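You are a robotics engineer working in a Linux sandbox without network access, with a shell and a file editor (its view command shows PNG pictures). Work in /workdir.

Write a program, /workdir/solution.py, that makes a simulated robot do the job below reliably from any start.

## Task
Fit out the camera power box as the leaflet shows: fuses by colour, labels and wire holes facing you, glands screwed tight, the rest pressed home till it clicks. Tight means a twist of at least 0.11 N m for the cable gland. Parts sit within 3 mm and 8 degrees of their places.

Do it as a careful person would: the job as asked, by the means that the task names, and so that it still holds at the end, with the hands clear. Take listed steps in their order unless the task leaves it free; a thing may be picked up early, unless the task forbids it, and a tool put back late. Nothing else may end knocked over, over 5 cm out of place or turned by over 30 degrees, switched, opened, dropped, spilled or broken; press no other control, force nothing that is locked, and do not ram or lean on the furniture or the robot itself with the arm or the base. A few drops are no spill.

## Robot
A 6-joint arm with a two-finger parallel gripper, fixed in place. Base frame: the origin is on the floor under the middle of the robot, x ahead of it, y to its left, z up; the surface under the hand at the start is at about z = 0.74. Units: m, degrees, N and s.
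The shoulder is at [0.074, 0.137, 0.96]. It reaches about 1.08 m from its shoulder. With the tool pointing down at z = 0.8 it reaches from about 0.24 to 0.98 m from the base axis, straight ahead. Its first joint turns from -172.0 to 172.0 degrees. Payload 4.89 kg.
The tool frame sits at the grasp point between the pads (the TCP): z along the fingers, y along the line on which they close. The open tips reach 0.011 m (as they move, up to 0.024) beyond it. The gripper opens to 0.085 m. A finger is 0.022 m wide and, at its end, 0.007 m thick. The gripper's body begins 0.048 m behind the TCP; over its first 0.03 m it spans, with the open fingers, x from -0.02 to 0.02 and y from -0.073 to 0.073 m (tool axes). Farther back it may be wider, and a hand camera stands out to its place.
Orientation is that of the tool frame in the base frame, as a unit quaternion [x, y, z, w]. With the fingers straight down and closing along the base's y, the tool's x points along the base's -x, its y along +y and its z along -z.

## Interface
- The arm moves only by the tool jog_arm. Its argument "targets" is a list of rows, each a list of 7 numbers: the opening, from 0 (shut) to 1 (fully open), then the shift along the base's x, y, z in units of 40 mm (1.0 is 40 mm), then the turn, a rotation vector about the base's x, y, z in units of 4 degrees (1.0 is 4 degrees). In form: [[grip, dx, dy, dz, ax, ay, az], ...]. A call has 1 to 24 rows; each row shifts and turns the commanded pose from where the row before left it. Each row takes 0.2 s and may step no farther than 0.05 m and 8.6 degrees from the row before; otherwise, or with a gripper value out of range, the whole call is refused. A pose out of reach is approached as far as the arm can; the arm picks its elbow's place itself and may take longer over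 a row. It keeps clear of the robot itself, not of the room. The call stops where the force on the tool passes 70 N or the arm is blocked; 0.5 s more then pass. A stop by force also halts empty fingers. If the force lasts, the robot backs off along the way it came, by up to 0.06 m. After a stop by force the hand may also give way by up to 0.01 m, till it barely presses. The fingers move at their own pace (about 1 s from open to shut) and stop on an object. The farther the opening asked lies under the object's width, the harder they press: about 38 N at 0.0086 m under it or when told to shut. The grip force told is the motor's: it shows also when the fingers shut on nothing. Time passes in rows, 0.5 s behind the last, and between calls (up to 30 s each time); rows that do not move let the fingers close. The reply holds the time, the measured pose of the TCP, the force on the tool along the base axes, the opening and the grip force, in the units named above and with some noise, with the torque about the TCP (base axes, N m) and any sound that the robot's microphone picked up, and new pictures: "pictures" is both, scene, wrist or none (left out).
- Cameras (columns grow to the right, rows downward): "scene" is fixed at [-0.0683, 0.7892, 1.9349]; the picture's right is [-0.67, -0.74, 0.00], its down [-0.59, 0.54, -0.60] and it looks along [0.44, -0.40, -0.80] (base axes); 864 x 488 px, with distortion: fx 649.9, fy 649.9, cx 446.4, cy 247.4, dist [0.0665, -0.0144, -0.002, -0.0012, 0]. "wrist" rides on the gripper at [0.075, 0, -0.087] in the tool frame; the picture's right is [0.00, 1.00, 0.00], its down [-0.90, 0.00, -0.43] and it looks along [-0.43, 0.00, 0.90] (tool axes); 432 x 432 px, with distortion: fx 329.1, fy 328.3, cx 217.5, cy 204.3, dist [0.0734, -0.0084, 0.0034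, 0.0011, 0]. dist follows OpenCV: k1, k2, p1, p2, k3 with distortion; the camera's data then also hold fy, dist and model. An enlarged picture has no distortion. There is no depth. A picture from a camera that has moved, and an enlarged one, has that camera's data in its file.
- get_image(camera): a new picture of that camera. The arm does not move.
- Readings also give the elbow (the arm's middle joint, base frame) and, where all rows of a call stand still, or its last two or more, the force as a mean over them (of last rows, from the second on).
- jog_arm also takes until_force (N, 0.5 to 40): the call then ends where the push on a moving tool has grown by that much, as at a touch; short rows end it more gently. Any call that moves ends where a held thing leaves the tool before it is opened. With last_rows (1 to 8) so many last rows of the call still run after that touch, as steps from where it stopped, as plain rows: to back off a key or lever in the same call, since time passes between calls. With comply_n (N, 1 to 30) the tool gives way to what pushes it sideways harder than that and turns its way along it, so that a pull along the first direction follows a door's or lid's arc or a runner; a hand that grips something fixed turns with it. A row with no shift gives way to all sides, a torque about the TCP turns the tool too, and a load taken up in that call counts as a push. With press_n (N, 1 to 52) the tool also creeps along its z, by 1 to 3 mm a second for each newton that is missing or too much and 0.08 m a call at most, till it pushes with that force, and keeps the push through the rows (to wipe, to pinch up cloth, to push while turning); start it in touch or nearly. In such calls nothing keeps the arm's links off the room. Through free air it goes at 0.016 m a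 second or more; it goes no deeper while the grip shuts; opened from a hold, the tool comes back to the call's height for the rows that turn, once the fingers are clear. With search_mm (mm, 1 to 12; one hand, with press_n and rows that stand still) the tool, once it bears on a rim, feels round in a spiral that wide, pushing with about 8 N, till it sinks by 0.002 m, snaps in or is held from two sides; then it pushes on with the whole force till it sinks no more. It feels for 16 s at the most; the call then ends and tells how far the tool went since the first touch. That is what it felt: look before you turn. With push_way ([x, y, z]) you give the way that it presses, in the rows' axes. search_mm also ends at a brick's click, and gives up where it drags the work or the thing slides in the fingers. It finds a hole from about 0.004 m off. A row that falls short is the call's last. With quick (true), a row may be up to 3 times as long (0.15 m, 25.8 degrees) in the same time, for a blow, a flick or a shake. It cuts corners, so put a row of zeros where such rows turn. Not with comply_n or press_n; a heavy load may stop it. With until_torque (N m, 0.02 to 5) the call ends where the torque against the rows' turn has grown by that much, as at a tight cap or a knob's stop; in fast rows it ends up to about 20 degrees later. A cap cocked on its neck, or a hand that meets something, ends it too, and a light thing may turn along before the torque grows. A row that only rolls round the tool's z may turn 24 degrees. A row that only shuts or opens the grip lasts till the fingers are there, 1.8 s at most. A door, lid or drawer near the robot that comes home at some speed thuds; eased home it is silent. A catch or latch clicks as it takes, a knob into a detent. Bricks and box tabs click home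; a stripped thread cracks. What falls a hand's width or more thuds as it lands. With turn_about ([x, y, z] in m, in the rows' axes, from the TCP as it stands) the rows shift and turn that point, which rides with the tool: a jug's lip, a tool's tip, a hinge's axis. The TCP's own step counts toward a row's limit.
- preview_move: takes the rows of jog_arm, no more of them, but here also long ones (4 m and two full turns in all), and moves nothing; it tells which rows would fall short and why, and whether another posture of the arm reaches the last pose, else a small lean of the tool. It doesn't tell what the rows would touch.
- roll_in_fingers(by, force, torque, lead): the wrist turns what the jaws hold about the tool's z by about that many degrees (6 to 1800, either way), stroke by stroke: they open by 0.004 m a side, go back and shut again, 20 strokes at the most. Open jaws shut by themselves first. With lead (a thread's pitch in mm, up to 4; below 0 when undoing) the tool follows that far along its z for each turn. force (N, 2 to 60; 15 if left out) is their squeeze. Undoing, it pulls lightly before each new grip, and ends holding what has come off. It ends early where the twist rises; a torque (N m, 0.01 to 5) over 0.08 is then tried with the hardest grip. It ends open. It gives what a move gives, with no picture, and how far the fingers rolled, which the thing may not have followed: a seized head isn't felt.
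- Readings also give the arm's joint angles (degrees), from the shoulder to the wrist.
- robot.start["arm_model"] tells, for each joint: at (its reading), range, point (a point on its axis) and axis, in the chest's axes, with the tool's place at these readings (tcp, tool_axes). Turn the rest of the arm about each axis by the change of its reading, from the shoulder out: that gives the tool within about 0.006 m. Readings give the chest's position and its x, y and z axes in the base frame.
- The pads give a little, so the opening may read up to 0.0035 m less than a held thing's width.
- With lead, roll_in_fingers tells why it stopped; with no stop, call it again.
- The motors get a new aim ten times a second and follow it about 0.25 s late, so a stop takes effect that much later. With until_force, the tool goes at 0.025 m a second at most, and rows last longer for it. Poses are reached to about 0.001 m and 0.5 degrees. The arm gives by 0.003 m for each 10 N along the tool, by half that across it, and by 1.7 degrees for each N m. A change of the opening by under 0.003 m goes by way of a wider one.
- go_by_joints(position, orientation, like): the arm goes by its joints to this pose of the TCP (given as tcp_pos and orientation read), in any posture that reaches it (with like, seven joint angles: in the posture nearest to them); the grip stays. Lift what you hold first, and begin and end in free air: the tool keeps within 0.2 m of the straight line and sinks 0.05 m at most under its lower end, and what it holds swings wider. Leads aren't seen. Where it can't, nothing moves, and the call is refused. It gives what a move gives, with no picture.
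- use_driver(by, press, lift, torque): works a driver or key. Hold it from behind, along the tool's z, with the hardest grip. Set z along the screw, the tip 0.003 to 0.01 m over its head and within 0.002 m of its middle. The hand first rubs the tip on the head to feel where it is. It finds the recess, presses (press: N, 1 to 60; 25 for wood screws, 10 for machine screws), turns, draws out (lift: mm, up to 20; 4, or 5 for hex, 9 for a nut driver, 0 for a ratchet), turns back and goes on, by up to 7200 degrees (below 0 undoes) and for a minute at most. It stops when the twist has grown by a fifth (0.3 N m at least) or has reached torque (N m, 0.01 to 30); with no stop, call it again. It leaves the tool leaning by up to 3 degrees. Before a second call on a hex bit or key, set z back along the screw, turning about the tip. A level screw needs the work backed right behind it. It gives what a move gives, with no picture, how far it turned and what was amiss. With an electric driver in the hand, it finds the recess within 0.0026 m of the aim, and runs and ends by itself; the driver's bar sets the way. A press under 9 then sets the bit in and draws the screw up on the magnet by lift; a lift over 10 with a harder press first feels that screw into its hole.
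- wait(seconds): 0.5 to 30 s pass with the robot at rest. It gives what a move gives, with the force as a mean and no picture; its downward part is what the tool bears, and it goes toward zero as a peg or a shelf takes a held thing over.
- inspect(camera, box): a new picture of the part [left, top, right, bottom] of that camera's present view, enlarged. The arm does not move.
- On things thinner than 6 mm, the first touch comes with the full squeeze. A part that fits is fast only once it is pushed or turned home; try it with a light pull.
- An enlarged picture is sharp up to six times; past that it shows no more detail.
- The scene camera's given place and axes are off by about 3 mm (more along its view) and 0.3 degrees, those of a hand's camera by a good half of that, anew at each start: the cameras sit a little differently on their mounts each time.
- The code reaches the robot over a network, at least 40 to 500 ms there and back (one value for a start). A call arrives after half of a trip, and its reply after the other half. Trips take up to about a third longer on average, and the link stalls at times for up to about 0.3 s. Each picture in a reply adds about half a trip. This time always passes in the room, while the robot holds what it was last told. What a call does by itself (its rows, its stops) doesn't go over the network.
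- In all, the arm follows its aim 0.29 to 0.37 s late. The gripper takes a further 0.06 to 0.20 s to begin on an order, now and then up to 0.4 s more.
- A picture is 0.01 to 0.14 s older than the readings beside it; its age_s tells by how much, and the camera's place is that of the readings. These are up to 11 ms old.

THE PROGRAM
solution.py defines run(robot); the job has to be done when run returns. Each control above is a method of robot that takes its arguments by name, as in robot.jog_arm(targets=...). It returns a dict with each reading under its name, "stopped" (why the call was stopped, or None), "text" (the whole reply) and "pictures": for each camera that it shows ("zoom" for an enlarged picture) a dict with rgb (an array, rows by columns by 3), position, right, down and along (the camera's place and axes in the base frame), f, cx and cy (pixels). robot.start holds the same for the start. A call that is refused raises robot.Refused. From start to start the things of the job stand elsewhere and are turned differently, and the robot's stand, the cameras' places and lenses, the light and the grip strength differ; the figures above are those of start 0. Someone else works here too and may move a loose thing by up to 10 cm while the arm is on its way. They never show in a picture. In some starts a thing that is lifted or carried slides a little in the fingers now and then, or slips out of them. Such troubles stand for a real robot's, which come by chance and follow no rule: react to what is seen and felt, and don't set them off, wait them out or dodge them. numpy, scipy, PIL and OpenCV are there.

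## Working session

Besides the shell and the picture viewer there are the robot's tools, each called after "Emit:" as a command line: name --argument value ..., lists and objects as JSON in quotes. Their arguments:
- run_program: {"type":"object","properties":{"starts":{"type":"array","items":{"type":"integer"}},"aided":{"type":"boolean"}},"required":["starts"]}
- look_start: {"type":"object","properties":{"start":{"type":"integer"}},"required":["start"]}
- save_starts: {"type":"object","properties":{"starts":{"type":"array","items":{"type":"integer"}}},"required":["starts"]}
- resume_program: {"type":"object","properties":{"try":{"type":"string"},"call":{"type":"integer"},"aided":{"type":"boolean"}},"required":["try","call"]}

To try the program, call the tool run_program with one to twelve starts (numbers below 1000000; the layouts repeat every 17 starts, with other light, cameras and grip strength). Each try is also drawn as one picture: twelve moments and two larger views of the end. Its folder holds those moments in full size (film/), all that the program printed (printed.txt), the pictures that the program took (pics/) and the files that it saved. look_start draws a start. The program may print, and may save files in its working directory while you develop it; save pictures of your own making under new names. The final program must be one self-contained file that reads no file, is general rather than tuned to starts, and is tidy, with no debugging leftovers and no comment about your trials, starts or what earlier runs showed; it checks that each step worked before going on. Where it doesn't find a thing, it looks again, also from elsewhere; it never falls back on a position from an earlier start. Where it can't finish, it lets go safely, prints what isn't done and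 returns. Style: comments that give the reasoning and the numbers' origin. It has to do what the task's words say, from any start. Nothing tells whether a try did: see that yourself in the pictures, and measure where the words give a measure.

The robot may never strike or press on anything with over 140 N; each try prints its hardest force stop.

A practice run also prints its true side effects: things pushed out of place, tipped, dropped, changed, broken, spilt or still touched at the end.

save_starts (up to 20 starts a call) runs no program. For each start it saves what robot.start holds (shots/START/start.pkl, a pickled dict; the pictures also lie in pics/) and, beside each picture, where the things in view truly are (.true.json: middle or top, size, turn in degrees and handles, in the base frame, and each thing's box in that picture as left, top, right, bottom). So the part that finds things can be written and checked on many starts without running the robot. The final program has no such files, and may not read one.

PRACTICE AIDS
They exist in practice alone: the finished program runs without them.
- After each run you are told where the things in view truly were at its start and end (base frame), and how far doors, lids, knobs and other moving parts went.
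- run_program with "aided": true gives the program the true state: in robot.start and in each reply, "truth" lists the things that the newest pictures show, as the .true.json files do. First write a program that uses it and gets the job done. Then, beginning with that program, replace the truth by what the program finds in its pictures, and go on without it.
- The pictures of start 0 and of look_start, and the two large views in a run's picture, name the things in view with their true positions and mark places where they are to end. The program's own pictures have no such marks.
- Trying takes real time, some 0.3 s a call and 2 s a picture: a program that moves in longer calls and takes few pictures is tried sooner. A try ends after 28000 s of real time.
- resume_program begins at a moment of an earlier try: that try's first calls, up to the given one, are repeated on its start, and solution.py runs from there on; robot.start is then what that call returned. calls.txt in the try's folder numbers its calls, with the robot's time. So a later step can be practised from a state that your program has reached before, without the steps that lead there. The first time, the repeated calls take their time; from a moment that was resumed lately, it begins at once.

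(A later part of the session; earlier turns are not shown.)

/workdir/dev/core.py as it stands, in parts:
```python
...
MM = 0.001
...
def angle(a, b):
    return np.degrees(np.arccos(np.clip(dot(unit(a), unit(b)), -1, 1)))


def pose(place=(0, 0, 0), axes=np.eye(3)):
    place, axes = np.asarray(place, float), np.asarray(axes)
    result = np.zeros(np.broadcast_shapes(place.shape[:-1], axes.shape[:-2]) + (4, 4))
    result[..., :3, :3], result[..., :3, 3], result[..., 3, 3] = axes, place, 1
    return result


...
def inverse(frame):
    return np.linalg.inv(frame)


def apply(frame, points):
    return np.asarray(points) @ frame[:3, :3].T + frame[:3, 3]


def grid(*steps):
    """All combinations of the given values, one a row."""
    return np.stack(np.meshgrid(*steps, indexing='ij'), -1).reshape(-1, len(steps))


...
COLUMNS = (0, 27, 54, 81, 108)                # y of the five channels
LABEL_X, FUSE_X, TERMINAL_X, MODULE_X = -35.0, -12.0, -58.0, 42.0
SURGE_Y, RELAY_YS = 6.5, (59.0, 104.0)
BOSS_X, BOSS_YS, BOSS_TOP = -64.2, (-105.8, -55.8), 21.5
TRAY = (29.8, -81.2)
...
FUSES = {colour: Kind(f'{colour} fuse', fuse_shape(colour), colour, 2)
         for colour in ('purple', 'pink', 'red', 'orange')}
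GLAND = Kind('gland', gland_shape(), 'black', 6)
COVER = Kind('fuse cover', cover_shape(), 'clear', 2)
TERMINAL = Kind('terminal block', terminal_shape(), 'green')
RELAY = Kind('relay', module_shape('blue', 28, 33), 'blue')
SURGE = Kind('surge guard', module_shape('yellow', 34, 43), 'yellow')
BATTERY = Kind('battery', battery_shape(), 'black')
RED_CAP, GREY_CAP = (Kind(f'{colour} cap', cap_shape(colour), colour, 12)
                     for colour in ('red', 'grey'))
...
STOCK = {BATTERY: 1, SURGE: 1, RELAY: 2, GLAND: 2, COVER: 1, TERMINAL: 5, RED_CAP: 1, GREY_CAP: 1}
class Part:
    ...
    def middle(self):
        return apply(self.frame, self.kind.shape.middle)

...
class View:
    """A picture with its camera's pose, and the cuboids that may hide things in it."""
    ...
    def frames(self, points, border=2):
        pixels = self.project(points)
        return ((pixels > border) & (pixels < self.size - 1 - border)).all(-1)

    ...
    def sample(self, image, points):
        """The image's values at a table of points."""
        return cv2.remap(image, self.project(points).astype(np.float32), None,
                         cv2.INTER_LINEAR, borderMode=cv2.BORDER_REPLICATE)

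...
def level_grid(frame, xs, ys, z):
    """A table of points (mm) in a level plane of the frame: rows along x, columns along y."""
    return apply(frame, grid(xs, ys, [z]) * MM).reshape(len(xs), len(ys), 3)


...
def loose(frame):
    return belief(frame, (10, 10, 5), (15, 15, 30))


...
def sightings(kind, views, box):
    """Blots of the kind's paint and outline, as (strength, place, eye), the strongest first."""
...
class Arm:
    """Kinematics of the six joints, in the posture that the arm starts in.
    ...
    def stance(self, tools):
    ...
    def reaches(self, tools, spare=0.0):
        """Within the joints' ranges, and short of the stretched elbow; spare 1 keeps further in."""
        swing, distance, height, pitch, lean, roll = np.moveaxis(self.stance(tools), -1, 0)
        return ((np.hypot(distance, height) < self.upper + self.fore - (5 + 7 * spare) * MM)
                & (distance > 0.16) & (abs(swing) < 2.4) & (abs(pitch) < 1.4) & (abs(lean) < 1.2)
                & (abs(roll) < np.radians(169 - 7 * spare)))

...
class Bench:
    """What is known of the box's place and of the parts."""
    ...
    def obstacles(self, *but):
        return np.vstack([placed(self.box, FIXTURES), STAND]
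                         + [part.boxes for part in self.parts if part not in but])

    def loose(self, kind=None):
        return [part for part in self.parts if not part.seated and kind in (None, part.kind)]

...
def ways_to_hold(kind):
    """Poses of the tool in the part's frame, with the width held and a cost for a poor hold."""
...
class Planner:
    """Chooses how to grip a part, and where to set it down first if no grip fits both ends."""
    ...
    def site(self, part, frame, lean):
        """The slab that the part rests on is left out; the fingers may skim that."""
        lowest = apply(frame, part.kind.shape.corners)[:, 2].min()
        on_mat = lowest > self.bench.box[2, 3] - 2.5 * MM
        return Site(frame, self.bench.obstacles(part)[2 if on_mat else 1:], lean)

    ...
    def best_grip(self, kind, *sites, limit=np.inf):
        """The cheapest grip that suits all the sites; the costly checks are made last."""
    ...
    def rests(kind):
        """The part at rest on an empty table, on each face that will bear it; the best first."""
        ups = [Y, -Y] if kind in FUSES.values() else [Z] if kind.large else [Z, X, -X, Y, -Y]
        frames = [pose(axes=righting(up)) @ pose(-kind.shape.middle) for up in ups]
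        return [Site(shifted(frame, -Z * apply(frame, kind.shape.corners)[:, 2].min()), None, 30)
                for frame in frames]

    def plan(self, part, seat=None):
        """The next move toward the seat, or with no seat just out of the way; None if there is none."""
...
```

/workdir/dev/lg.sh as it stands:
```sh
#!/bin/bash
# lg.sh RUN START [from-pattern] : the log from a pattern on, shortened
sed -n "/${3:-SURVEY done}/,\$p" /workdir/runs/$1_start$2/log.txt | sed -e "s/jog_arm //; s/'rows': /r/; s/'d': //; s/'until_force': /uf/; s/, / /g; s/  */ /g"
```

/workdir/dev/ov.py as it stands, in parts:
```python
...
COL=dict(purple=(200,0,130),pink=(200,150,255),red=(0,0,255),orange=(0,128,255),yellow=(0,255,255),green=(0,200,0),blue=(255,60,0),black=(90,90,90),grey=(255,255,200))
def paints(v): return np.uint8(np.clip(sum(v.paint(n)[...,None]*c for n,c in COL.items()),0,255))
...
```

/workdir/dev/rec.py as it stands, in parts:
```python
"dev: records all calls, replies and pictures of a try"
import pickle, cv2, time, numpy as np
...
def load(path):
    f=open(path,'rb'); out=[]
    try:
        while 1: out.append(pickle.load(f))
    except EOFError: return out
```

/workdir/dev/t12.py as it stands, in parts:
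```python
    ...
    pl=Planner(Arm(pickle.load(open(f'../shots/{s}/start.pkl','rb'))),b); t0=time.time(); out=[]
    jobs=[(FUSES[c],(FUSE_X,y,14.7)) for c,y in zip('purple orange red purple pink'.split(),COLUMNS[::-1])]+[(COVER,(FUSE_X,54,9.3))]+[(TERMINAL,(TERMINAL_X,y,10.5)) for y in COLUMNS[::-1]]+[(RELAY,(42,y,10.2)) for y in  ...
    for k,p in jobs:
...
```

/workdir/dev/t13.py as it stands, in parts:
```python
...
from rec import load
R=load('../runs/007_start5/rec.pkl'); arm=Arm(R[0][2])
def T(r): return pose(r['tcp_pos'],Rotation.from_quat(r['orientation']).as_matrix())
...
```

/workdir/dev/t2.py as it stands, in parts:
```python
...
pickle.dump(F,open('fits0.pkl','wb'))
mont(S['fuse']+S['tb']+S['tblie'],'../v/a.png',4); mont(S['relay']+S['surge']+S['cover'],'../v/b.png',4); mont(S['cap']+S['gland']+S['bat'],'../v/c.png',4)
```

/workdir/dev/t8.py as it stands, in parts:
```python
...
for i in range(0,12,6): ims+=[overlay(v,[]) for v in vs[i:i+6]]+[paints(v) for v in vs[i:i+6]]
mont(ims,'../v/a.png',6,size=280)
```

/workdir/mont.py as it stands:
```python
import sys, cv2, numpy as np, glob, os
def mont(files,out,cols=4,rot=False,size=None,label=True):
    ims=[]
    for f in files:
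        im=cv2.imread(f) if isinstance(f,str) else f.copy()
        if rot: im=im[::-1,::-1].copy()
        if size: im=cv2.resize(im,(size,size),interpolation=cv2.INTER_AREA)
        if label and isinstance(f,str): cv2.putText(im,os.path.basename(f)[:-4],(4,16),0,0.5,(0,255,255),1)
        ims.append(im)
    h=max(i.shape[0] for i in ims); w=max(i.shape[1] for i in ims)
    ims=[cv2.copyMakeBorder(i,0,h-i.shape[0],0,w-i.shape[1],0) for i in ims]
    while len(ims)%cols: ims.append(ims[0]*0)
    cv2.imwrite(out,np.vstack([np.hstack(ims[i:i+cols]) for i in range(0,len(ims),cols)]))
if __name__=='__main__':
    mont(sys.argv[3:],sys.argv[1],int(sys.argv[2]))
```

```bash
cd /workdir && cat > dev/st.sh <<'EOF'
#!/bin/bash
/workdir/dev/lg.sh $1 $2 | grep -E 'heard|^(HOVER|TOUCH|STEP|BACK|PULL|SEATED|hold|MOVE|after)' | sed "s/.*heard: \([a-z]*\).*/STEP \1/" | awk '/^STEP/{gsub(/[][]/," "); if(NF==2) printf "<%s> ",$2; else printf "%.1f:%.0f ",$4,$7; s=1; next} {if(s) print ""; s=0; print}' | cut -c1-400
EOF
chmod +x dev/st.sh; for s in 2 8 1 4 7; do echo == $s; dev/st.sh 007 $s; done; dev/lg.sh 007 0 TOUCH | cut -c1-420 | head -40
```

```text
== 2
MOVE battery False 2.6281263276185514 0.0005240640402882951 0.0 [ 0. 0. 44.92]
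hold battery #171 d [ 0.16 0.35 -0.21] r [-0.07 -0.3 -0.04] [0.92 0.97]
hold battery #173 d [-1.07 -1.09 0.03] r [-0.23 -0. -0.12] [0.91 0.98]
hold battery #175 d [-0.06 0.3 -0.1 ] r [ 0.06 -0.05 0.11] [0.88 0.99]
after set down [ 0.47 -0.7 0.84] [-0. -0. 0.37]
MOVE battery True 2.716352190555834 0.00025638951956273787 0.0 [ 0. 0. 44.92]
hold battery #207 d [-0.06 -0.43 0.19] r [ 0.06 0.01 -0.04] [0.94 0.96]
hold battery #209 d [ 0.09 -0.21 -0.22] r [ 0.01 -0.01 0.04] [0.92 0.97]
hold battery #211 d [0.19 0.03 0.2 ] r [0.16 0.13 0. ] [0.83 0.96]
HOVER [-0.87 0.28 23.3 ] [-0.14 0.01 -5.45] 
TOUCH [-0.18 0.08 15.9 ] [ 1. -0.6 -5.3] 
hold battery #219 d [ 0.01 0.04 -0. ] r [ 0.15 0.16 -0.02] [0.83 0.97]
15.0:-5 14.7:-5 13.4:-5 11.8:-5 10.1:-5 9.2:-5 9.0:-5 8.2:-5 7.1:-5 6.8:-5 4.6:-6 4.2:-5 2.9:-4 2.9:-1 2.9:-1 2.9:2 2.9:5 2.9:7 2.9:9 2.9:12 2.8:14 2.0:16 1.0:16 1.0:16 0.2:16 -1.4:17 -1.5:18 -1.7:20 -1.8:22 -1.8:25 
hold battery #250 d [-1.4 0.38 -0.42] r [ 0.51 -0.33 -0.05] [0.41 0.92]
BACK [ 1.59 -0.16 -1.28] [4.76 0.9 2.76] 
PULL [ 1.59 -0.16 -1.28] [4.42 0.71 2.41] 
PULL [ 1.49 -0.06 -1.28] [ 3.27 -0.26 0.4 ] 
SEATED battery [ 29.78 -81.22 6.08] [-0.08 -0.16 0.09]
MOVE red cap True 5.011456148496112 8.95648841710185e-05 0.0 [ 0. 0. 29.65]
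hold red cap #280 d [-0.25 0.55 -0.2 ] r [ 0.02 0.22 -0.04] [0.66 0.95]
hold red cap #282 d [-0.3 0.07 -0.21] r [-0.21 -0.37 0.02] [0.84 0.9 ]
hold red cap #284 d [0.04 0.17 0.06] r [-0.2 -0.01 -0. ] [0.83 0.92]
HOVER [-0.55 -0.24 10.6 ] [-0.36 0.04 -0.12] 
TOUCH [0.32 0.06 4.21] [ 0. -0.3 -0.2] 
hold red cap #292 d [-0.11 -0.34 -0.14] r [0.03 0.06 0.03] [0.83 0.92]
4.2:2 4.0:5 4.0:7 3.9:8 <snap> 2.8:9 2.2:10 0.8:11 -0.1:10 -0.2:12 -0.5:14 -2.2:13 -2.2:12 -2.2:14 -2.2:17 -2.2:19 -2.2:21 -2.2:23 -2.4:25 -2.4:28 -2.4:30 -2.4:29 -2.4:32 -2.4:34 -2.4:38 -2.4:40 
hold red cap #318 d [-0.06 0.32 -0.07] r [-0.06 3.11 -0. ] [0.54 0.9 ]
<pop> 
BACK [ 0.45 0.23 -2.17] [-3.01 -2.64 15.29] 
PULL [ 0.45 0.23 -2.17] [-2.35 -2.63 14.46] 
PULL [ 0.45 0.28 -2.17] [-1.89 -0.59 12.32] 
<snap> 
SEATED red cap [ 63.06 -80.48 57.97] [ 0.27 0.57 22.35]
== 8
MOVE battery True 2.857324914041657 0.000790998590891834 0.0 [ 0. 0. 44.92]
hold battery #150 d [ 0.16 -0.34 0. ] r [-0. -0.04 -0.14] [0.91 0.96]
hold battery #152 d [-1.31 1.13 0.36] r [0.17 0.05 0.03] [0.87 0.97]
hold battery #154 d [-0.73 0.92 -0.21] r [ 0.03 -0.16 -0.03] [0.89 0.98]
HOVER [ 0.17 -0.13 24.47] [ 0.19 -0.15 -5.42] 
TOUCH [-0.23 -0.08 2.75] [ 0. 0.4 -5.4] 
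hold battery #162 d [-0.06 -0.37 -0.46] r [-0.17 0.02 -0.1 ] [0.79 0.96]
3.2:-4 3.2:-1 3.2:2 3.2:5 3.2:7 3.1:9 3.1:10 3.1:13 3.1:15 3.1:17 2.8:18 1.8:19 0.7:19 0.2:19 -0.7:19 -1.5:19 -1.7:20 -1.8:22 -1.8:24 -1.8:26 -1.8:28 -1.8:30 -1.8:32 -1.8:34 -1.9:36 
hold battery #188 d [-1.15 0.34 -0.36] r [ 0.38 -0.25 0.18] [0.4 0.92]
BACK [ 2.47 -0.31 -1.51] [ 0.25 1.67 12.48] 
PULL [ 2.47 -0.31 -1.51] [ 0.5 1.56 11.86] 
PULL [ 2.47 -0.31 -1.51] [1.3 1.12 9.82] 
SEATED battery [ 29.82 -81.24 5.87] [0.04 0.07 0.29]
MOVE red cap True 4.892286875531386 0.00013520928344967564 0.0 [ 0. 0. 29.65]
hold red cap #216 d [-0.43 1.39 0.01] r [ 0.06 -0.33 0.02] [0.85 0.93]
hold red cap #218 d [-0.2 0.28 -0.07] r [-0.17 0.02 -0.02] [0.86 0.91]
hold red cap #220 d [-0.03 -0.37 0.13] r [-0.1 -0.04 -0. ] [0.8 0.91]
HOVER [ 0.72 -0.46 10.43] [-0.27 0.58 0.31] 
TOUCH [ 0.52 -0.26 4.23] [0.4 0.4 1. ] 
hold red cap #228 d [-0.32 -0.02 -0.13] r [ 0.08 -0.02 0.02] [0.86 0.92]
4.3:3 4.2:4 4.2:6 4.1:8 <snap> 3.1:8 3.1:10 2.9:12 2.6:12 2.3:13 1.1:13 -0.4:12 -1.1:12 -2.5:12 -2.9:12 -3.0:15 -3.0:17 -3.0:19 -3.0:21 -3.0:21 -3.0:23 -2.9:25 -2.8:26 -2.9:30 -2.9:32 -2.9:32 <pop> -2.9:36 -2.9:38 -2.9:38 -2.9:40 -2.9:42 
hold red cap #259 d [-0.21 0.12 -0.06] r [ 0.05 3.23 -0.01] [0.51 0.9 ]
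BACK [ 1.23 0.07 -2.76] [-2.07 0.6 19.54] 
PULL [ 1.23 0.07 -2.76] [-1.51 0.07 18.73] 
PULL [ 1.23 0.07 -2.76] [-1.1 0.1 16.92] 
<snap> 
SEATED red cap [ 63.08 -81.03 58.13] [ 0.18 0.74 -4.61]
== 1
MOVE purple fuse True 21.359706167702566 60.00007587096332 29.999999999999993 [ -0. -19.59 31.59]
hold purple fuse #140 d [0.59 0.81 0.34] r [ 0.74 -1.44 -0.84] [0.72 0.86]
hold purple fuse #143 d [-0.46 -1.22 -0.37] r [0.44 4.53 0.26] [0.81 0.5 ]
hold purple fuse #145 d [0.21 0.01 0.09] r [0.05 0.25 0.27] [0.79 0.43]
HOVER [-0.36 -0.15 9.36] [-0.25 -0.06 -0.4 ] 
TOUCH [-0.55 0.1 5.28] [0. 0.5 1.1] 
hold purple fuse #153 d [-0.07 -0.29 -0.15] r [ 0.18 -0.14 0.17] [0.75 0.41]
5.5:2 5.2:4 5.0:5 4.3:5 3.9:6 3.2:8 1.3:8 <snap> 0.4:7 -0.2:8 -0.2:9 -0.3:11 -0.4:14 -0.5:16 -0.5:18 -0.5:18 -2.0:18 -2.0:21 -4.7:20 -5.5:18 -5.7:19 -5.7:21 -5.8:24 -5.8:27 -5.8:30 -5.8:32 -5.8:35 -5.8:36 -5.8:39 -5.8:42 
hold purple fuse #183 d [0.03 0.03 0.1 ] r [0. 0.43 0.18] [0.36 0.36]
== 4
MOVE purple fuse False 5.927782827019379 7.939635878782357e-05 0.0 [ 0. 22.46 12.65]
hold purple fuse #140 d [0.14 0.98 0.14] r [ 0.11 -0.09 0.47] [0.8 0.96]
hold purple fuse #142 d [0.8 0.1 0.58] r [ 0.18 3.1 -0.28] [0.55 0.73]
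hold purple fuse #144 d [-0. -0.23 0.04] r [-0.28 0.56 0.28] [0.57 0.71]
after set down [1.42 1.34 0.55] [-156.57 88.8 -0. ]
MOVE purple fuse True 21.575519760282912 57.00025467403082 32.99999999999999 [ -0. -20.7 28. ]
hold purple fuse #181 d [ 0.33 -0.52 0.27] r [ 0.61 -0.17 0.24] [0.82 0.93]
hold purple fuse #183 d [-0.53 -0.42 -0.39] r [0.51 0.75 0.2 ] [0.78 0.35]
hold purple fuse #185 d [-0.25 0.5 -0.23] r [ 0.21 -0.47 0.33] [0.83 0.34]
HOVER [ 0.35 -0.05 9.49] [-0.02 0.16 -0.34] 
TOUCH [0.45 0.25 6.99] [-0.9 -0.1 -1. ] 
hold purple fuse #193 d [-0.14 -0.36 -0.18] r [0.19 0.36 0.18] [0.85 0.34]
7.5:2 6.9:3 6.9:3 6.2:5 6.2:7 5.9:9 5.8:9 5.3:12 3.5:11 <snap> 1.2:9 0.5:9 0.4:10 0.3:12 0.3:14 0.2:15 0.2:17 0.1:19 0.1:21 -0.1:23 -1.3:23 -1.5:25 -1.5:28 -1.6:30 -1.6:33 -1.6:35 -1.6:38 -1.5:40 
hold purple fuse #221 d [ 0.12 -0.18 0.14] r [ 0.07 2.17 -0.04] [0.37 0.41]
== 7
MOVE purple fuse True 3.8189241796275395 7.885282566248846e-05 0.0 [ 0. 0. 34.5]
hold purple fuse #150 d [-0.29 0.06 -0.1 ] r [-0.11 2.26 0.98] [0.66 0.33]
TOUCH [ 0.6 -0.72 7.11] [ 0.4 0.7 -0.1] 
hold gland #151 d [-0.05 0.19 -0.01] r [ 0.06 -0.2 -0.06] [0.7 0.8]
 #152 roll_in_fingers t=275.7 {'by': 1080 'lead': 1.5 'torque': 0.16 'force': 15} p=[540.1 73.9 804.7] F=[-0.1 0.01 -0.11] w=32.1 g=0.0 ['fingers rolled: 1060.0' 'strokes: 7']
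ROLL [ 0.44 -0.75 4.22] [-0.1 0.01 -0.11] 
 0.0739 0.8047]
orientation: [0.985 0.171 0.0 0.002]
force: [0.5 -0.3 0.4]
mean force: [-0.1 0.01 -0.11]
torque: [-0.01 0.02 -0.01]
width: 0.0321
grip_force: 0.0
joint angles: [-7.2 18.6 0.0 125.2 143.9 90.2 153.2]
elbow: [0.1944 -0.0125 1.362]
chest position: [0.0001 -0.0 0.9601]
chest axes: [[1.0 0.0 0.0] [0.0 1.0 0.0] [0.0 0.0 1.0]]
fingers rolled: 1060.0
strokes: 7
 #154 roll_in_fingers t=301.1 {'by': 1080 'lead': 1.5 'torque': 0.16 'force': 15} p=[540.9 74.0 804.2] F=[-0.05 -0.12 -0.11] w=32.1 g=0.0 the twist at the wrist rose to the torque asked for ['fingers rolled: 127.0' 'strokes: 3' 'stopped: the twist at the wrist rose to the torque asked for']
ROLL [ 1.8 -0.61 3.72] [-0.05 -0.12 -0.11] 
e: [0.5 -0.2 0.7]
mean force: [-0.05 -0.12 -0.11]
torque: [-0.02 0.01 -0.04]
width: 0.0321
grip_force: 0.0
joint angles: [-6.9 18.8 0.0 125.0 143.7 90.6 93.0]
elbow: [0.1969 -0.0108 1.3604]
chest position: [0.0001 -0.0 0.9601]
chest axes: [[1.0 0.0 0.0] [0.0 1.0 0.0] [0.0 0.0 1.0]]
fingers rolled: 127.0
strokes: 3
stopped: the twist at the wrist rose to the torque asked for
 #156 t=303.5 {r3 [0.0 0.0 12.0]} p=[540.7 75.2 812.7] F=[2.1 3.4 -9.7] w=21.8 g=33.4 
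 #157 t=304.8 {r2 [0.0 0.0 35.3]} p=[541.6 75.1 847.5] F=[3.3 4.5 -12.2] w=21.8 g=33.4 
 #158 t=308.9 {r13 [-1.2 -101.7 43.7]} p=[540.1 -27.7 901.5] F=[0.2 -0.9 -1.0] w=12.9 g=0.1 stopped in row 13: the held thing left the tool; the commanded pose is now the measured one ['heard: thud' 'stopped in row 13: the held thing left the tool; the commanded pose is now the measured one']
Traceback (most recent call last):
 File "solution.py" line 1631 in run
 p.travel(tool); vs.append(h.look_at(part))
 ~~~~~~~~^^^^^^
 File "solution.py" line 1105 in travel
 raise Setback('the arm stopped on its way')
```

```bash
cd /workdir && ls runs/007_start4/ov | tr '\n' ' '; python3 mont.py v/a.png 4 runs/007_start4/ov/{0136,0140,0144,0177,0181,0183,0193}_*.jpg runs/007_start7/ov/0150*
```

```text
0122_recheck.jpg 0129_recheck.jpg 0136_recheck.jpg 0140_hold.jpg 0142_hold.jpg 0144_hold.jpg 0165_recheck.jpg 0170_recheck.jpg 0177_recheck.jpg 0181_hold.jpg 0183_hold.jpg 0185_hold.jpg 0193_hold.jpg 0221_hold.jpg 
```

View /workdir/v/a.png

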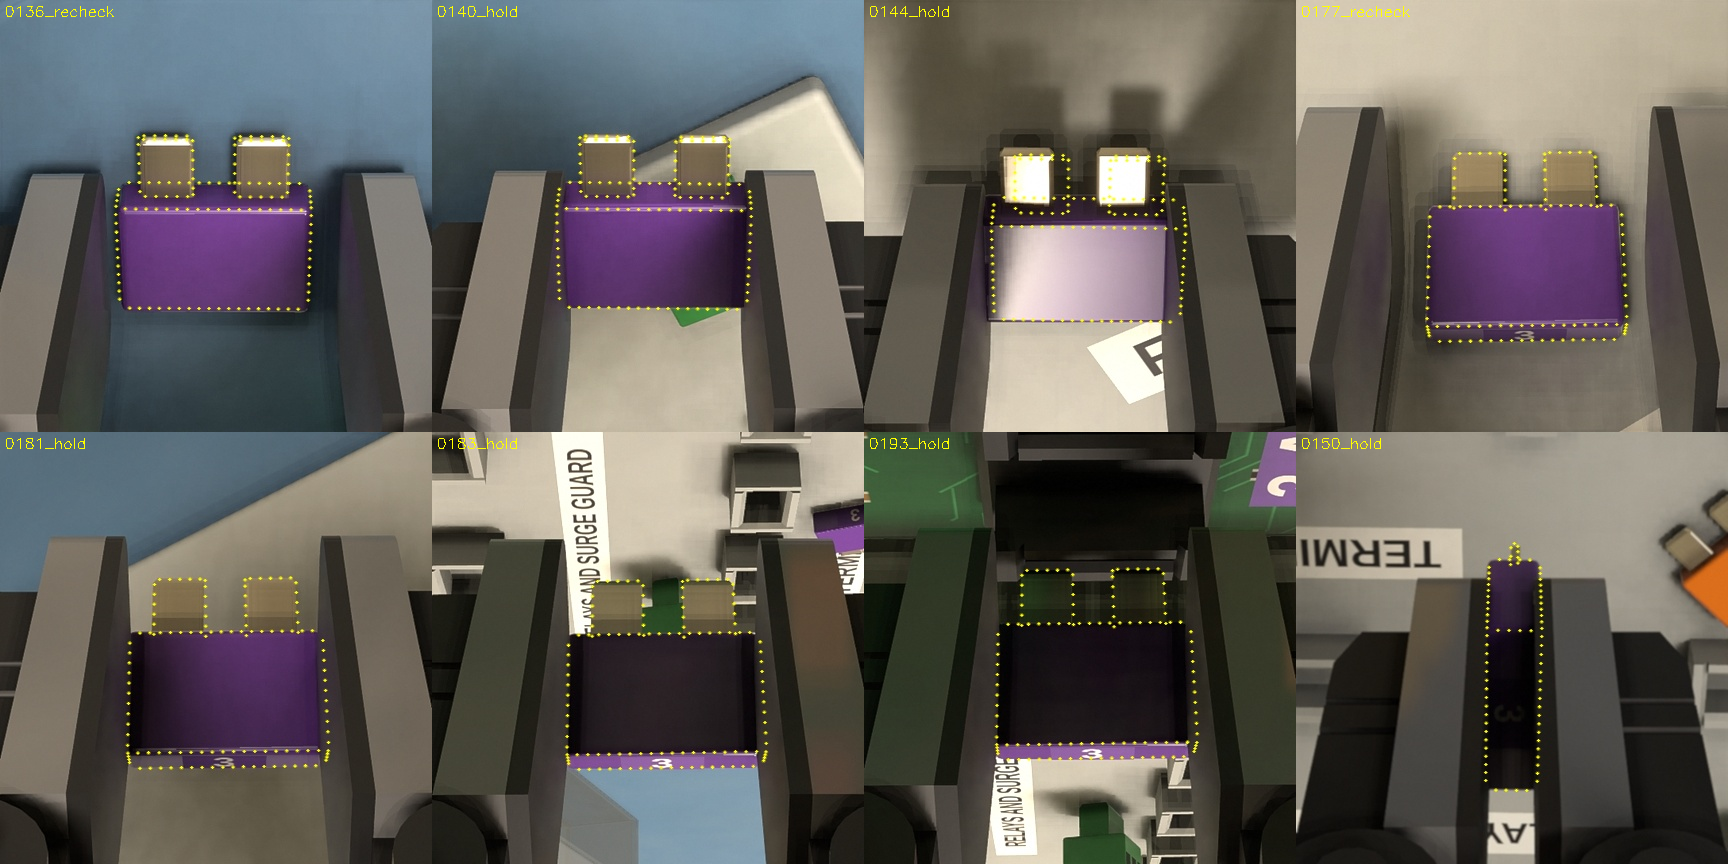

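View /workdir/runs/007_start8/film.png

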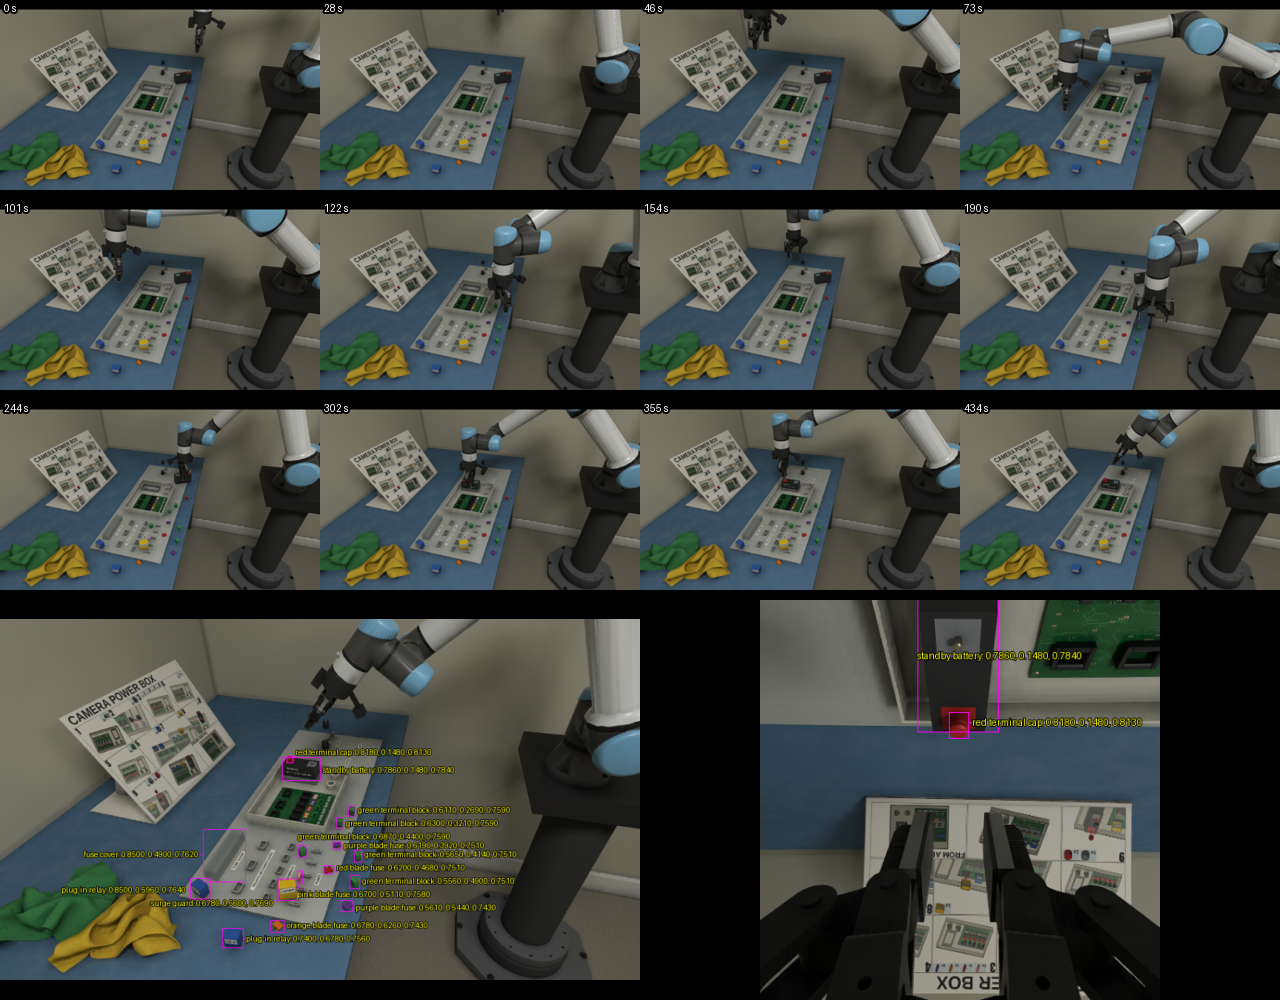

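```bash
cd /workdir && for s in 3 6 9; do dev/lg.sh 007 $s | grep -E 'roll_in|^ROLL' | sed 's/{.*}//' | cut -c1-200; done; ls runs/007_start0/pics | tail -8; python3 mont.py v/a.png 4 $(ls runs/007_start0/pics/*.png | tail -3) $(ls runs/007_start9/pics/*.png | tail -1); grep -B8 -m1 "SURVEY" runs/007_start5/log.txt | cut -c1-120; grep -h ^measure runs/007_start*/log.txt | awk '{n[$(NF>0?2:2)" "$3]++} END{for(k in n) printf "%s:%d; ",k,n[k]}'
```

```text
 #241 roll_in_fingers t=448.4  p=[590.7 73.9 800.8] F=[0.2 -0.06 -0.14] w=32.4 g=0.1 ['fingers rolled: 1060.0' 'strokes: 7']
ROLL [-0.56 -1.7 0.9 ] [ 0.2 -0.06 -0.14] 
 #243 roll_in_fingers t=470.1  p=[590.5 73.9 801.0] F=[0.03 -0.14 -0.02] w=32.4 g=0.0 the twist at the wrist rose to the torque asked for ['fingers rolled: 10.0' 'strokes: 2' 'stopped: the twist at th
ROLL [-0.1 0.88 1.06] [ 0.03 -0.14 -0.02] 
 #149 roll_in_fingers t=259.0  p=[691.1 224.1 801.5] F=[0.28 0.14 -0.2] w=32.3 g=0.2 ['fingers rolled: 1040.0' 'strokes: 7']
ROLL [1.31 0.01 1.76] [ 0.28 0.14 -0.2 ] 
 #151 roll_in_fingers t=280.5  p=[691.3 223.9 801.6] F=[0.12 0.1 0.01] w=32.3 g=0.0 the twist at the wrist rose to the torque asked for ['fingers rolled: 18.0' 'strokes: 2' 'stopped: the twist at the 
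ROLL [1.83 1.08 1.85] [0.12 0.1 0.01] 
 #232 roll_in_fingers t=407.0  p=[691.1 74.3 802.6] F=[0.12 -0.03 -0.27] w=32.7 g=0.0 ['fingers rolled: 1060.0' 'strokes: 7']
ROLL [0.89 2.71 3.13] [ 0.12 -0.03 -0.27] 
 #234 roll_in_fingers t=432.5  p=[691.0 74.4 802.2] F=[0.13 0.01 -0.08] w=32.7 g=0.0 the twist at the wrist rose to the torque asked for ['fingers rolled: 130.0' 'strokes: 3' 'stopped: the twist at th
ROLL [0.26 2.11 2.73] [ 0.13 0.01 -0.08] 
170_zoom.json
170_zoom.png
179_zoom.json
179_zoom.png
182_zoom.json
182_zoom.png
185_zoom.json
185_zoom.png
  #117 jog_arm t=169.3 {'rows': 6, 'd': [-111.9, -192.8, -0.5]} p=[420.6, 389.4, 884.9] F=[-0.1, 0.1, -0.2] w=84.9 g=0.1
measure purple fuse 2 0.79 0.09 [-183.3   360.26   -4.98] 93
  #119 jog_arm t=172.6 {'rows': 4, 'd': [38.4, -145.4, 0.5]} p=[458.9, 244.2, 886.5] F=[-0.5, 1.2, -0.1] w=84.9 g=0.1  
  #121 jog_arm t=175.7 {'rows': 6, 'd': [112.3, 191.3, -0.1]} p=[572.3, 436.1, 887.1] F=[0.8, 0.4, 0.3] w=84.9 g=0.1  
measure purple fuse 2 0.89 0.09 [-146.19  219.71    2.81] 87
  #123 jog_arm t=177.8 {'rows': 2, 'd': [6.4, 83.3, -0.7]} p=[579.1, 520.9, 886.8] F=[0.0, 0.1, 0.0] w=84.9 g=0.1  
  #125 jog_arm t=180.9 {'rows': 6, 'd': [-112.7, -193.0, -1.4]} p=[465.2, 326.3, 882.1] F=[1.0, 0.3, 0.6] w=84.9 g=0.1  
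measure orange fuse 2 0.81 0.1 [-138.46  297.84    3.07] 90
SURVEY done {'grey cap': 1} ['pink fuse', 'purple fuse', 'red fuse', 'orange fuse', 'purple fuse']
relay 6:2; red cap:12; purple fuse:28; terminal block:68; battery 2:13; gland 2:24; red fuse:12; orange fuse:13; pink fuse:13; surge guard:12; fuse cover:12; relay 2:24; grey cap:26; relay 4:7; 
```

View /workdir/v/a.png

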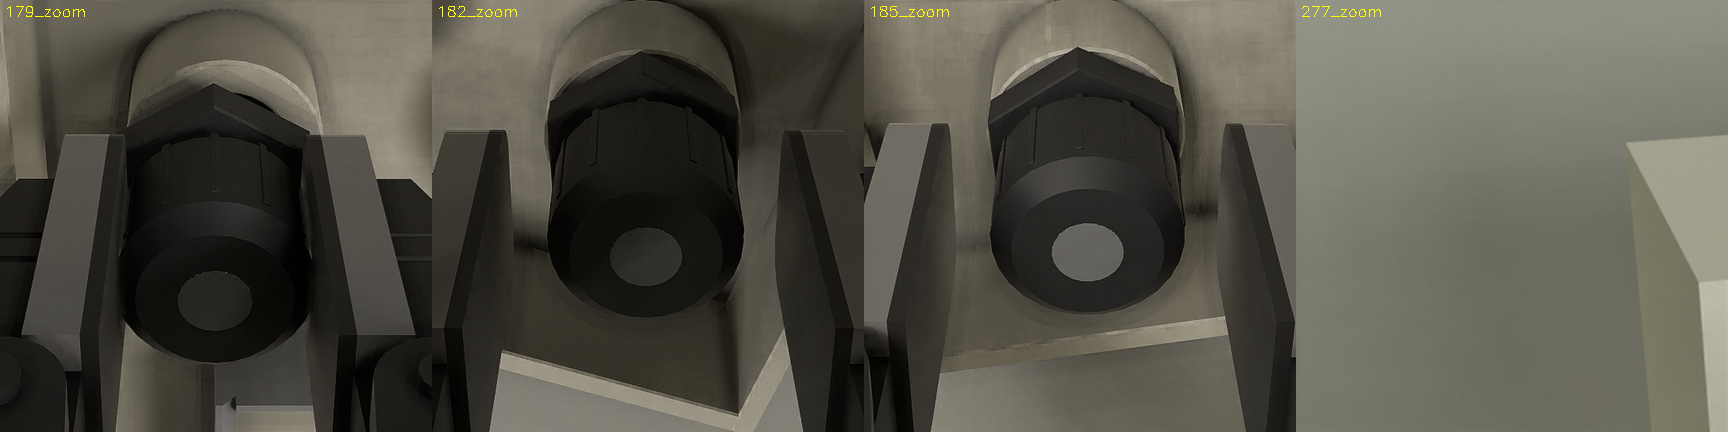

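```bash
cd /workdir/dev && export OMP_NUM_THREADS=1 OPENBLAS_NUM_THREADS=1 && cat >> ov.py <<'EOF'
BYNAME={k.name:k for k in [*STOCK,*FUSES.values()]}
def topview(b,centre,half=60,px=400,extra=()):
    im=np.full((px,px,3),255,np.uint8); inv=inverse(b.box); c=apply(inv,centre)
    def draw(boxes,col):
        for bx in boxes:
            P=apply(inv,bx[0]+(grid([-1,1],[-1,1],[-1,1])*bx[4])@bx[1:4])-c
            cv2.polylines(im,[cv2.convexHull(np.int32(np.clip(px/2-P[:,[1,0]]/MM*px/2/half,-9000,9000)))],True,col,1,cv2.LINE_AA)
    draw(b.obstacles(*b.parts),(150,150,150))
    for p in b.parts: draw(p.boxes,COL.get(p.kind.paint,(0,0,0)))
    for e in extra: draw(e,(0,0,0))
    return im
def state(path):
    o=pickle.load(open(path+'/state.pkl','rb')); b=Bench(o['box']); b.cloths=o['cloths']; b.parts=[Part(BYNAME[n],f) for n,f in o['parts']]
    return o,b,Arm(pickle.load(open(path+'/rec.pkl','rb'))[2])
EOF
cat > t14.py <<'EOF'
from ov import *
ims=[]
for s in range(12):
    o,b,arm=state(f'../runs/007_start{s}'); pl=Planner(arm,b)
    jobs=[(GLAND,(BOSS_X,y,16)) for y in BOSS_YS]+[(FUSES[c],(FUSE_X,y,14.7)) for c,y in zip('purple orange red purple pink'.split(),COLUMNS[::-1])]+[(COVER,(FUSE_X,54,9.3))]+[(TERMINAL,(TERMINAL_X,y,10.5)) for y in COLUMNS[::-1]]+[(RELAY,(42,y,10.2)) for y in RELAY_YS]+[(SURGE,(42,6.5,10.2)),(BATTERY,(*TRAY,6)),(RED_CAP,(TRAY[0]+33,TRAY[1],58)),(GREY_CAP,(TRAY[0]-33,TRAY[1],58))]
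    for k,p in jobs:
        seat=b.box@pose(np.array(p)*MM)
        if not b.loose(k): continue
        ms=[(q,pl.plan(q,seat)) for q in b.loose(k)]; part,m=max(ms,key=lambda x:x[1] is not None)
        if m is None:
            print(s,k.name,apply(inverse(b.box),part.middle)/MM,part.frame[2,:3]); im=topview(b,part.middle); cv2.putText(im,f'{s} {k.name}',(5,15),0,.5,(0,0,0)); ims.append(im)
        part.frame=seat; part.seated=True
mont(ims,'../v/a.png',4)
from rec import load
R=load('../runs/007_start5/rec.pkl'); o,b,arm=state('../runs/007_start5')
vs=[View(r['pictures']['zoom'],o['corr'],white=o['white']) for n,k,r in R if n=='inspect' and k['box'][3]==235]
S=sightings(GREY_CAP,vs,b.box)
for x in S[:8]: print(round(x[0],2),apply(inverse(b.box),x[1])/MM)
mont([np.uint8(v.rgb)[:,:,::-1] for v in vs[:4]]+[paints(v) for v in vs[:4]],'../v/b.png',4,size=380)
EOF
python3 t14.py; grep "^measure.*cap" ../runs/007_start*/log.txt | cut -d/ -f3- | awk '$5<0.8'
```

```text
5 pink fuse [-108.56  249.98    2.63] [-0.  1. -0.]
6 relay [ 24.15 454.82   8.63] [ 0. -0.  1.]
10 purple fuse [-170.77  308.87   -4.66] [-0. -1.  0.]
0.59 [ -80.  -260.     3.5]
0.58 [ 91.42 328.69   3.5 ]
0.52 [-109.98 -323.81    3.5 ]
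0.48 [ 94.93 191.32   3.5 ]
0.46 [ -63.79 -286.33    3.5 ]
0.45 [ -60.12 -256.25    3.5 ]
0.43 [-110.   -321.21    3.5 ]
0.4 [-145.1  375.     3.5]
007_start1/log.txt:measure grey cap 2 0.75 0.13 [-199.64 -309.61   -0.24] 0
007_start2/log.txt:measure grey cap 2 0.76 0.09 [-191.59  -96.12    0.21] 1
007_start2/log.txt:measure grey cap 4 0.76 0.14 [-191.43  -96.05   -0.36] 1
007_start2/log.txt:measure grey cap 6 0.76 0.13 [-191.36  -96.02   -0.19] 0
007_start3/log.txt:measure grey cap 2 0.77 0.16 [-144.53 -206.81    7.95] 1
007_start3/log.txt:measure grey cap 4 0.75 0.16 [-144.64 -206.8     8.06] 0
007_start3/log.txt:measure grey cap 6 0.76 0.15 [-144.69 -206.82    8.06] 0
007_start5/log.txt:measure grey cap 2 0.75 0.13 [-109.66 -322.06    7.72] 0
007_start5/log.txt:measure grey cap 4 0.71 0.15 [-109.7  -322.05    7.68] 0
007_start5/log.txt:measure grey cap 6 0.66 0.14 [-109.8  -322.06    8.  ] 0
007_start6/log.txt:measure grey cap 2 0.77 0.09 [-107.55 -480.49   -0.09] 1
007_start7/log.txt:measure grey cap 2 0.71 0.13 [  -9.42 -466.39    0.05] 1
007_start7/log.txt:measure grey cap 4 0.73 0.12 [  -9.39 -466.58    0.28] 0
007_start7/log.txt:measure grey cap 6 0.75 0.12 [  -9.45 -466.74    0.16] 1
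007_start8/log.txt:measure grey cap 2 0.78 0.13 [  10.53 -360.34    7.78] 0
007_start8/log.txt:measure grey cap 4 0.77 0.13 [  10.56 -360.3     7.68] 0
007_start8/log.txt:measure grey cap 6 0.77 0.14 [  10.61 -360.29    7.68] 0
007_start9/log.txt:measure grey cap 2 0.74 0.08 [-151.42 -230.1     7.82] 0
007_start9/log.txt:measure grey cap 4 0.75 0.11 [-151.29 -229.96    7.68] 1
007_start9/log.txt:measure grey cap 6 0.73 0.14 [-151.26 -230.14    8.14] 0
```

View /workdir/v/a.png

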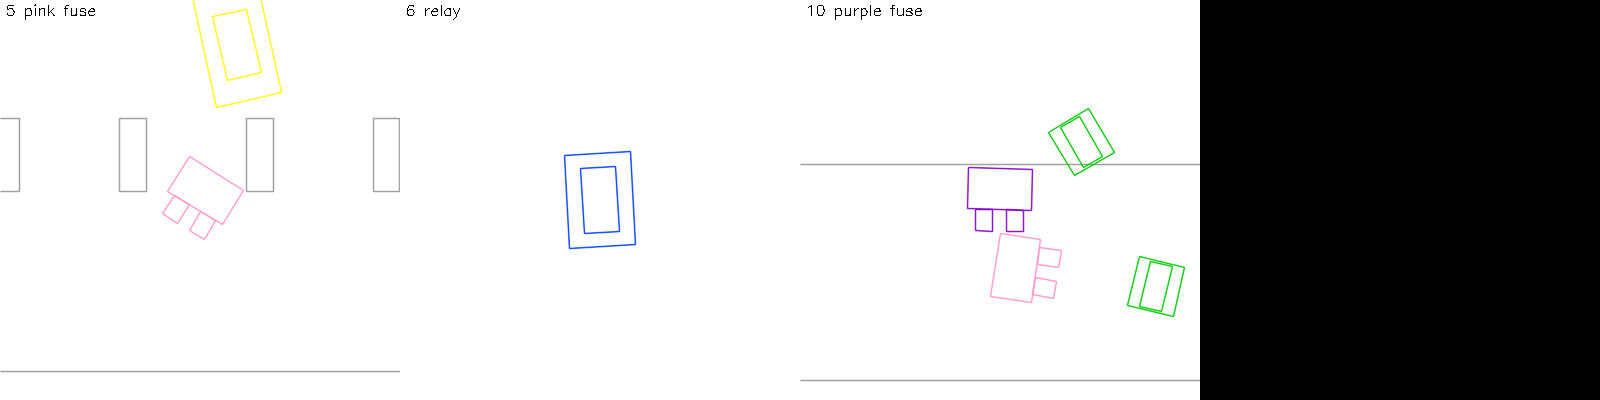

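View /workdir/v/b.png

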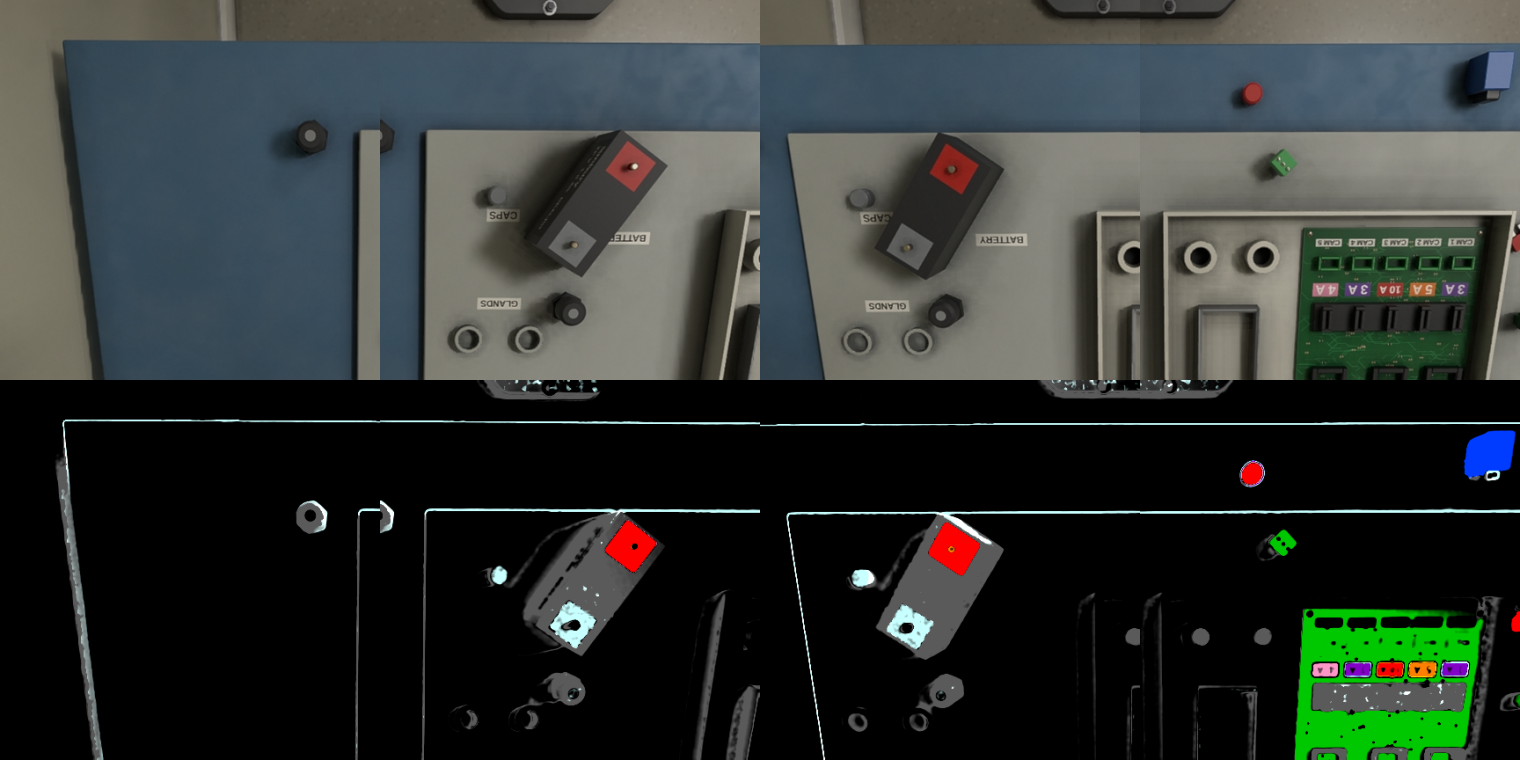

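```bash
cd /workdir/dev && export OMP_NUM_THREADS=1 OPENBLAS_NUM_THREADS=1 && cat > t15.py <<'EOF'
from ov import *
o,b,arm=state('../runs/007_start6'); pl=Planner(arm,b)
print(arm.base,arm.upper,arm.fore,arm.wrist,arm.hand,arm.offset)
part=max(b.loose(RELAY),key=lambda p:p.middle[0]); print(part.middle)
H,W,C=ways_to_hold(RELAY); T=part.frame@H; tilt=angle(T[:,:3,2],-Z).round()
st=arm.stance(T); ok=arm.reaches(T,1)
for t in np.unique(tilt)[:9]:
    m=tilt==t; print(t,m.sum(),ok[m].sum(),np.hypot(st[m,1],st[m,2]).min())
here=pl.site(part,part.frame,30); print(pl.best_grip(RELAY,here).cost,[pl.best_grip(RELAY,r,here).cost for r in pl.rests(RELAY)])
for s in range(17):
    import json
    r=pickle.load(open(f'../shots/{s}/start.pkl','rb')); a=Arm(r); T=[]
    for f in glob.glob(f'../shots/{s}/pics/*.true.json'):
        j=json.load(open(f)); T+=j if isinstance(j,list) else j['things']
    print(s,sorted([(round(float(np.linalg.norm((np.array(t['centre'])-a.base)[:2])),2),t['name']) for t in T])[-1],end=' ')
EOF
python3 t15.py
```

```text
[0.06 0.   0.96] 0.42495945339124913 0.39199190138944795 0.09995092371160734 0.24200832000000003 0.13399663821857277
[0.78 0.78 0.76]
0.0 412 0 0.9443606315554871
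10.0 852 0 0.9120720919047146
20.0 796 0 0.8825654031288802
30.0 764 0 0.8599202780925019
40.0 752 0 0.8430581438147045
50.0 736 0 0.8324781079477916
60.0 760 0 0.8315838070161893
70.0 764 0 0.8454948326715432
80.0 788 0 0.878154399450513
inf [inf, inf, inf, inf, inf]
0 (0.89, 'green terminal block') 1 (0.82, 'green terminal block') 2 (0.86, 'fuse cover') 3 (0.87, 'plug-in relay') 4 (0.94, 'fuse cover') 5 (0.79, 'fuse cover') 6 (1.06, 'plug-in relay') 7 (0.95, 'fuse cover') 8 (0.99, 'plug-in relay') 9 (0.9, 'plug-in relay') 10 (0.85, 'green terminal block') 11 (0.89, 'surge guard') 12 (0.95, 'surge guard') 13 (0.99, 'green terminal block') 14 (0.91, 'green terminal block') 15 (1.02, 'green terminal block') 16 (0.92, 'surge guard') 
```

```bash
cd /workdir/dev && export OMP_NUM_THREADS=1 OPENBLAS_NUM_THREADS=1 && cat > t16.py <<'EOF'
from ov import *
from rec import load
acc={}
for s in (0,2,4,5,8,10,11):
    R=load(f'../runs/007_start{s}/rec.pkl'); o,b,arm=state(f'../runs/007_start{s}')
    vs=[View(r['pictures']['zoom'],o['corr'],white=o['white']) for n,k,r in R[:o['n']] if n=='inspect' and k['box'][3]<=240]
    for z in (17,19):
        g=level_grid(b.box,np.arange(60,24,-.1),np.arange(-16,128,.1),z)
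        for v in vs:
            w=v.frames(g)[...,None]; a=acc.setdefault(z,[0,0]); a[0]=a[0]+v.sample(v.rgb,g)/v.white*w; a[1]=a[1]+w
ims=[]
for z,(a,w) in acc.items():
    im=np.uint8(np.clip(a/np.maximum(w,1)*500,0,255))[:,:,::-1].copy()
    for y in (6.5,59,104): cv2.drawMarker(im,(int((y+16)*10),180),(0,255,255),0,200)
    ims.append(im)
mont(ims,'../v/a.png',1)
EOF
python3 t16.py
```

```text
(no output)
```

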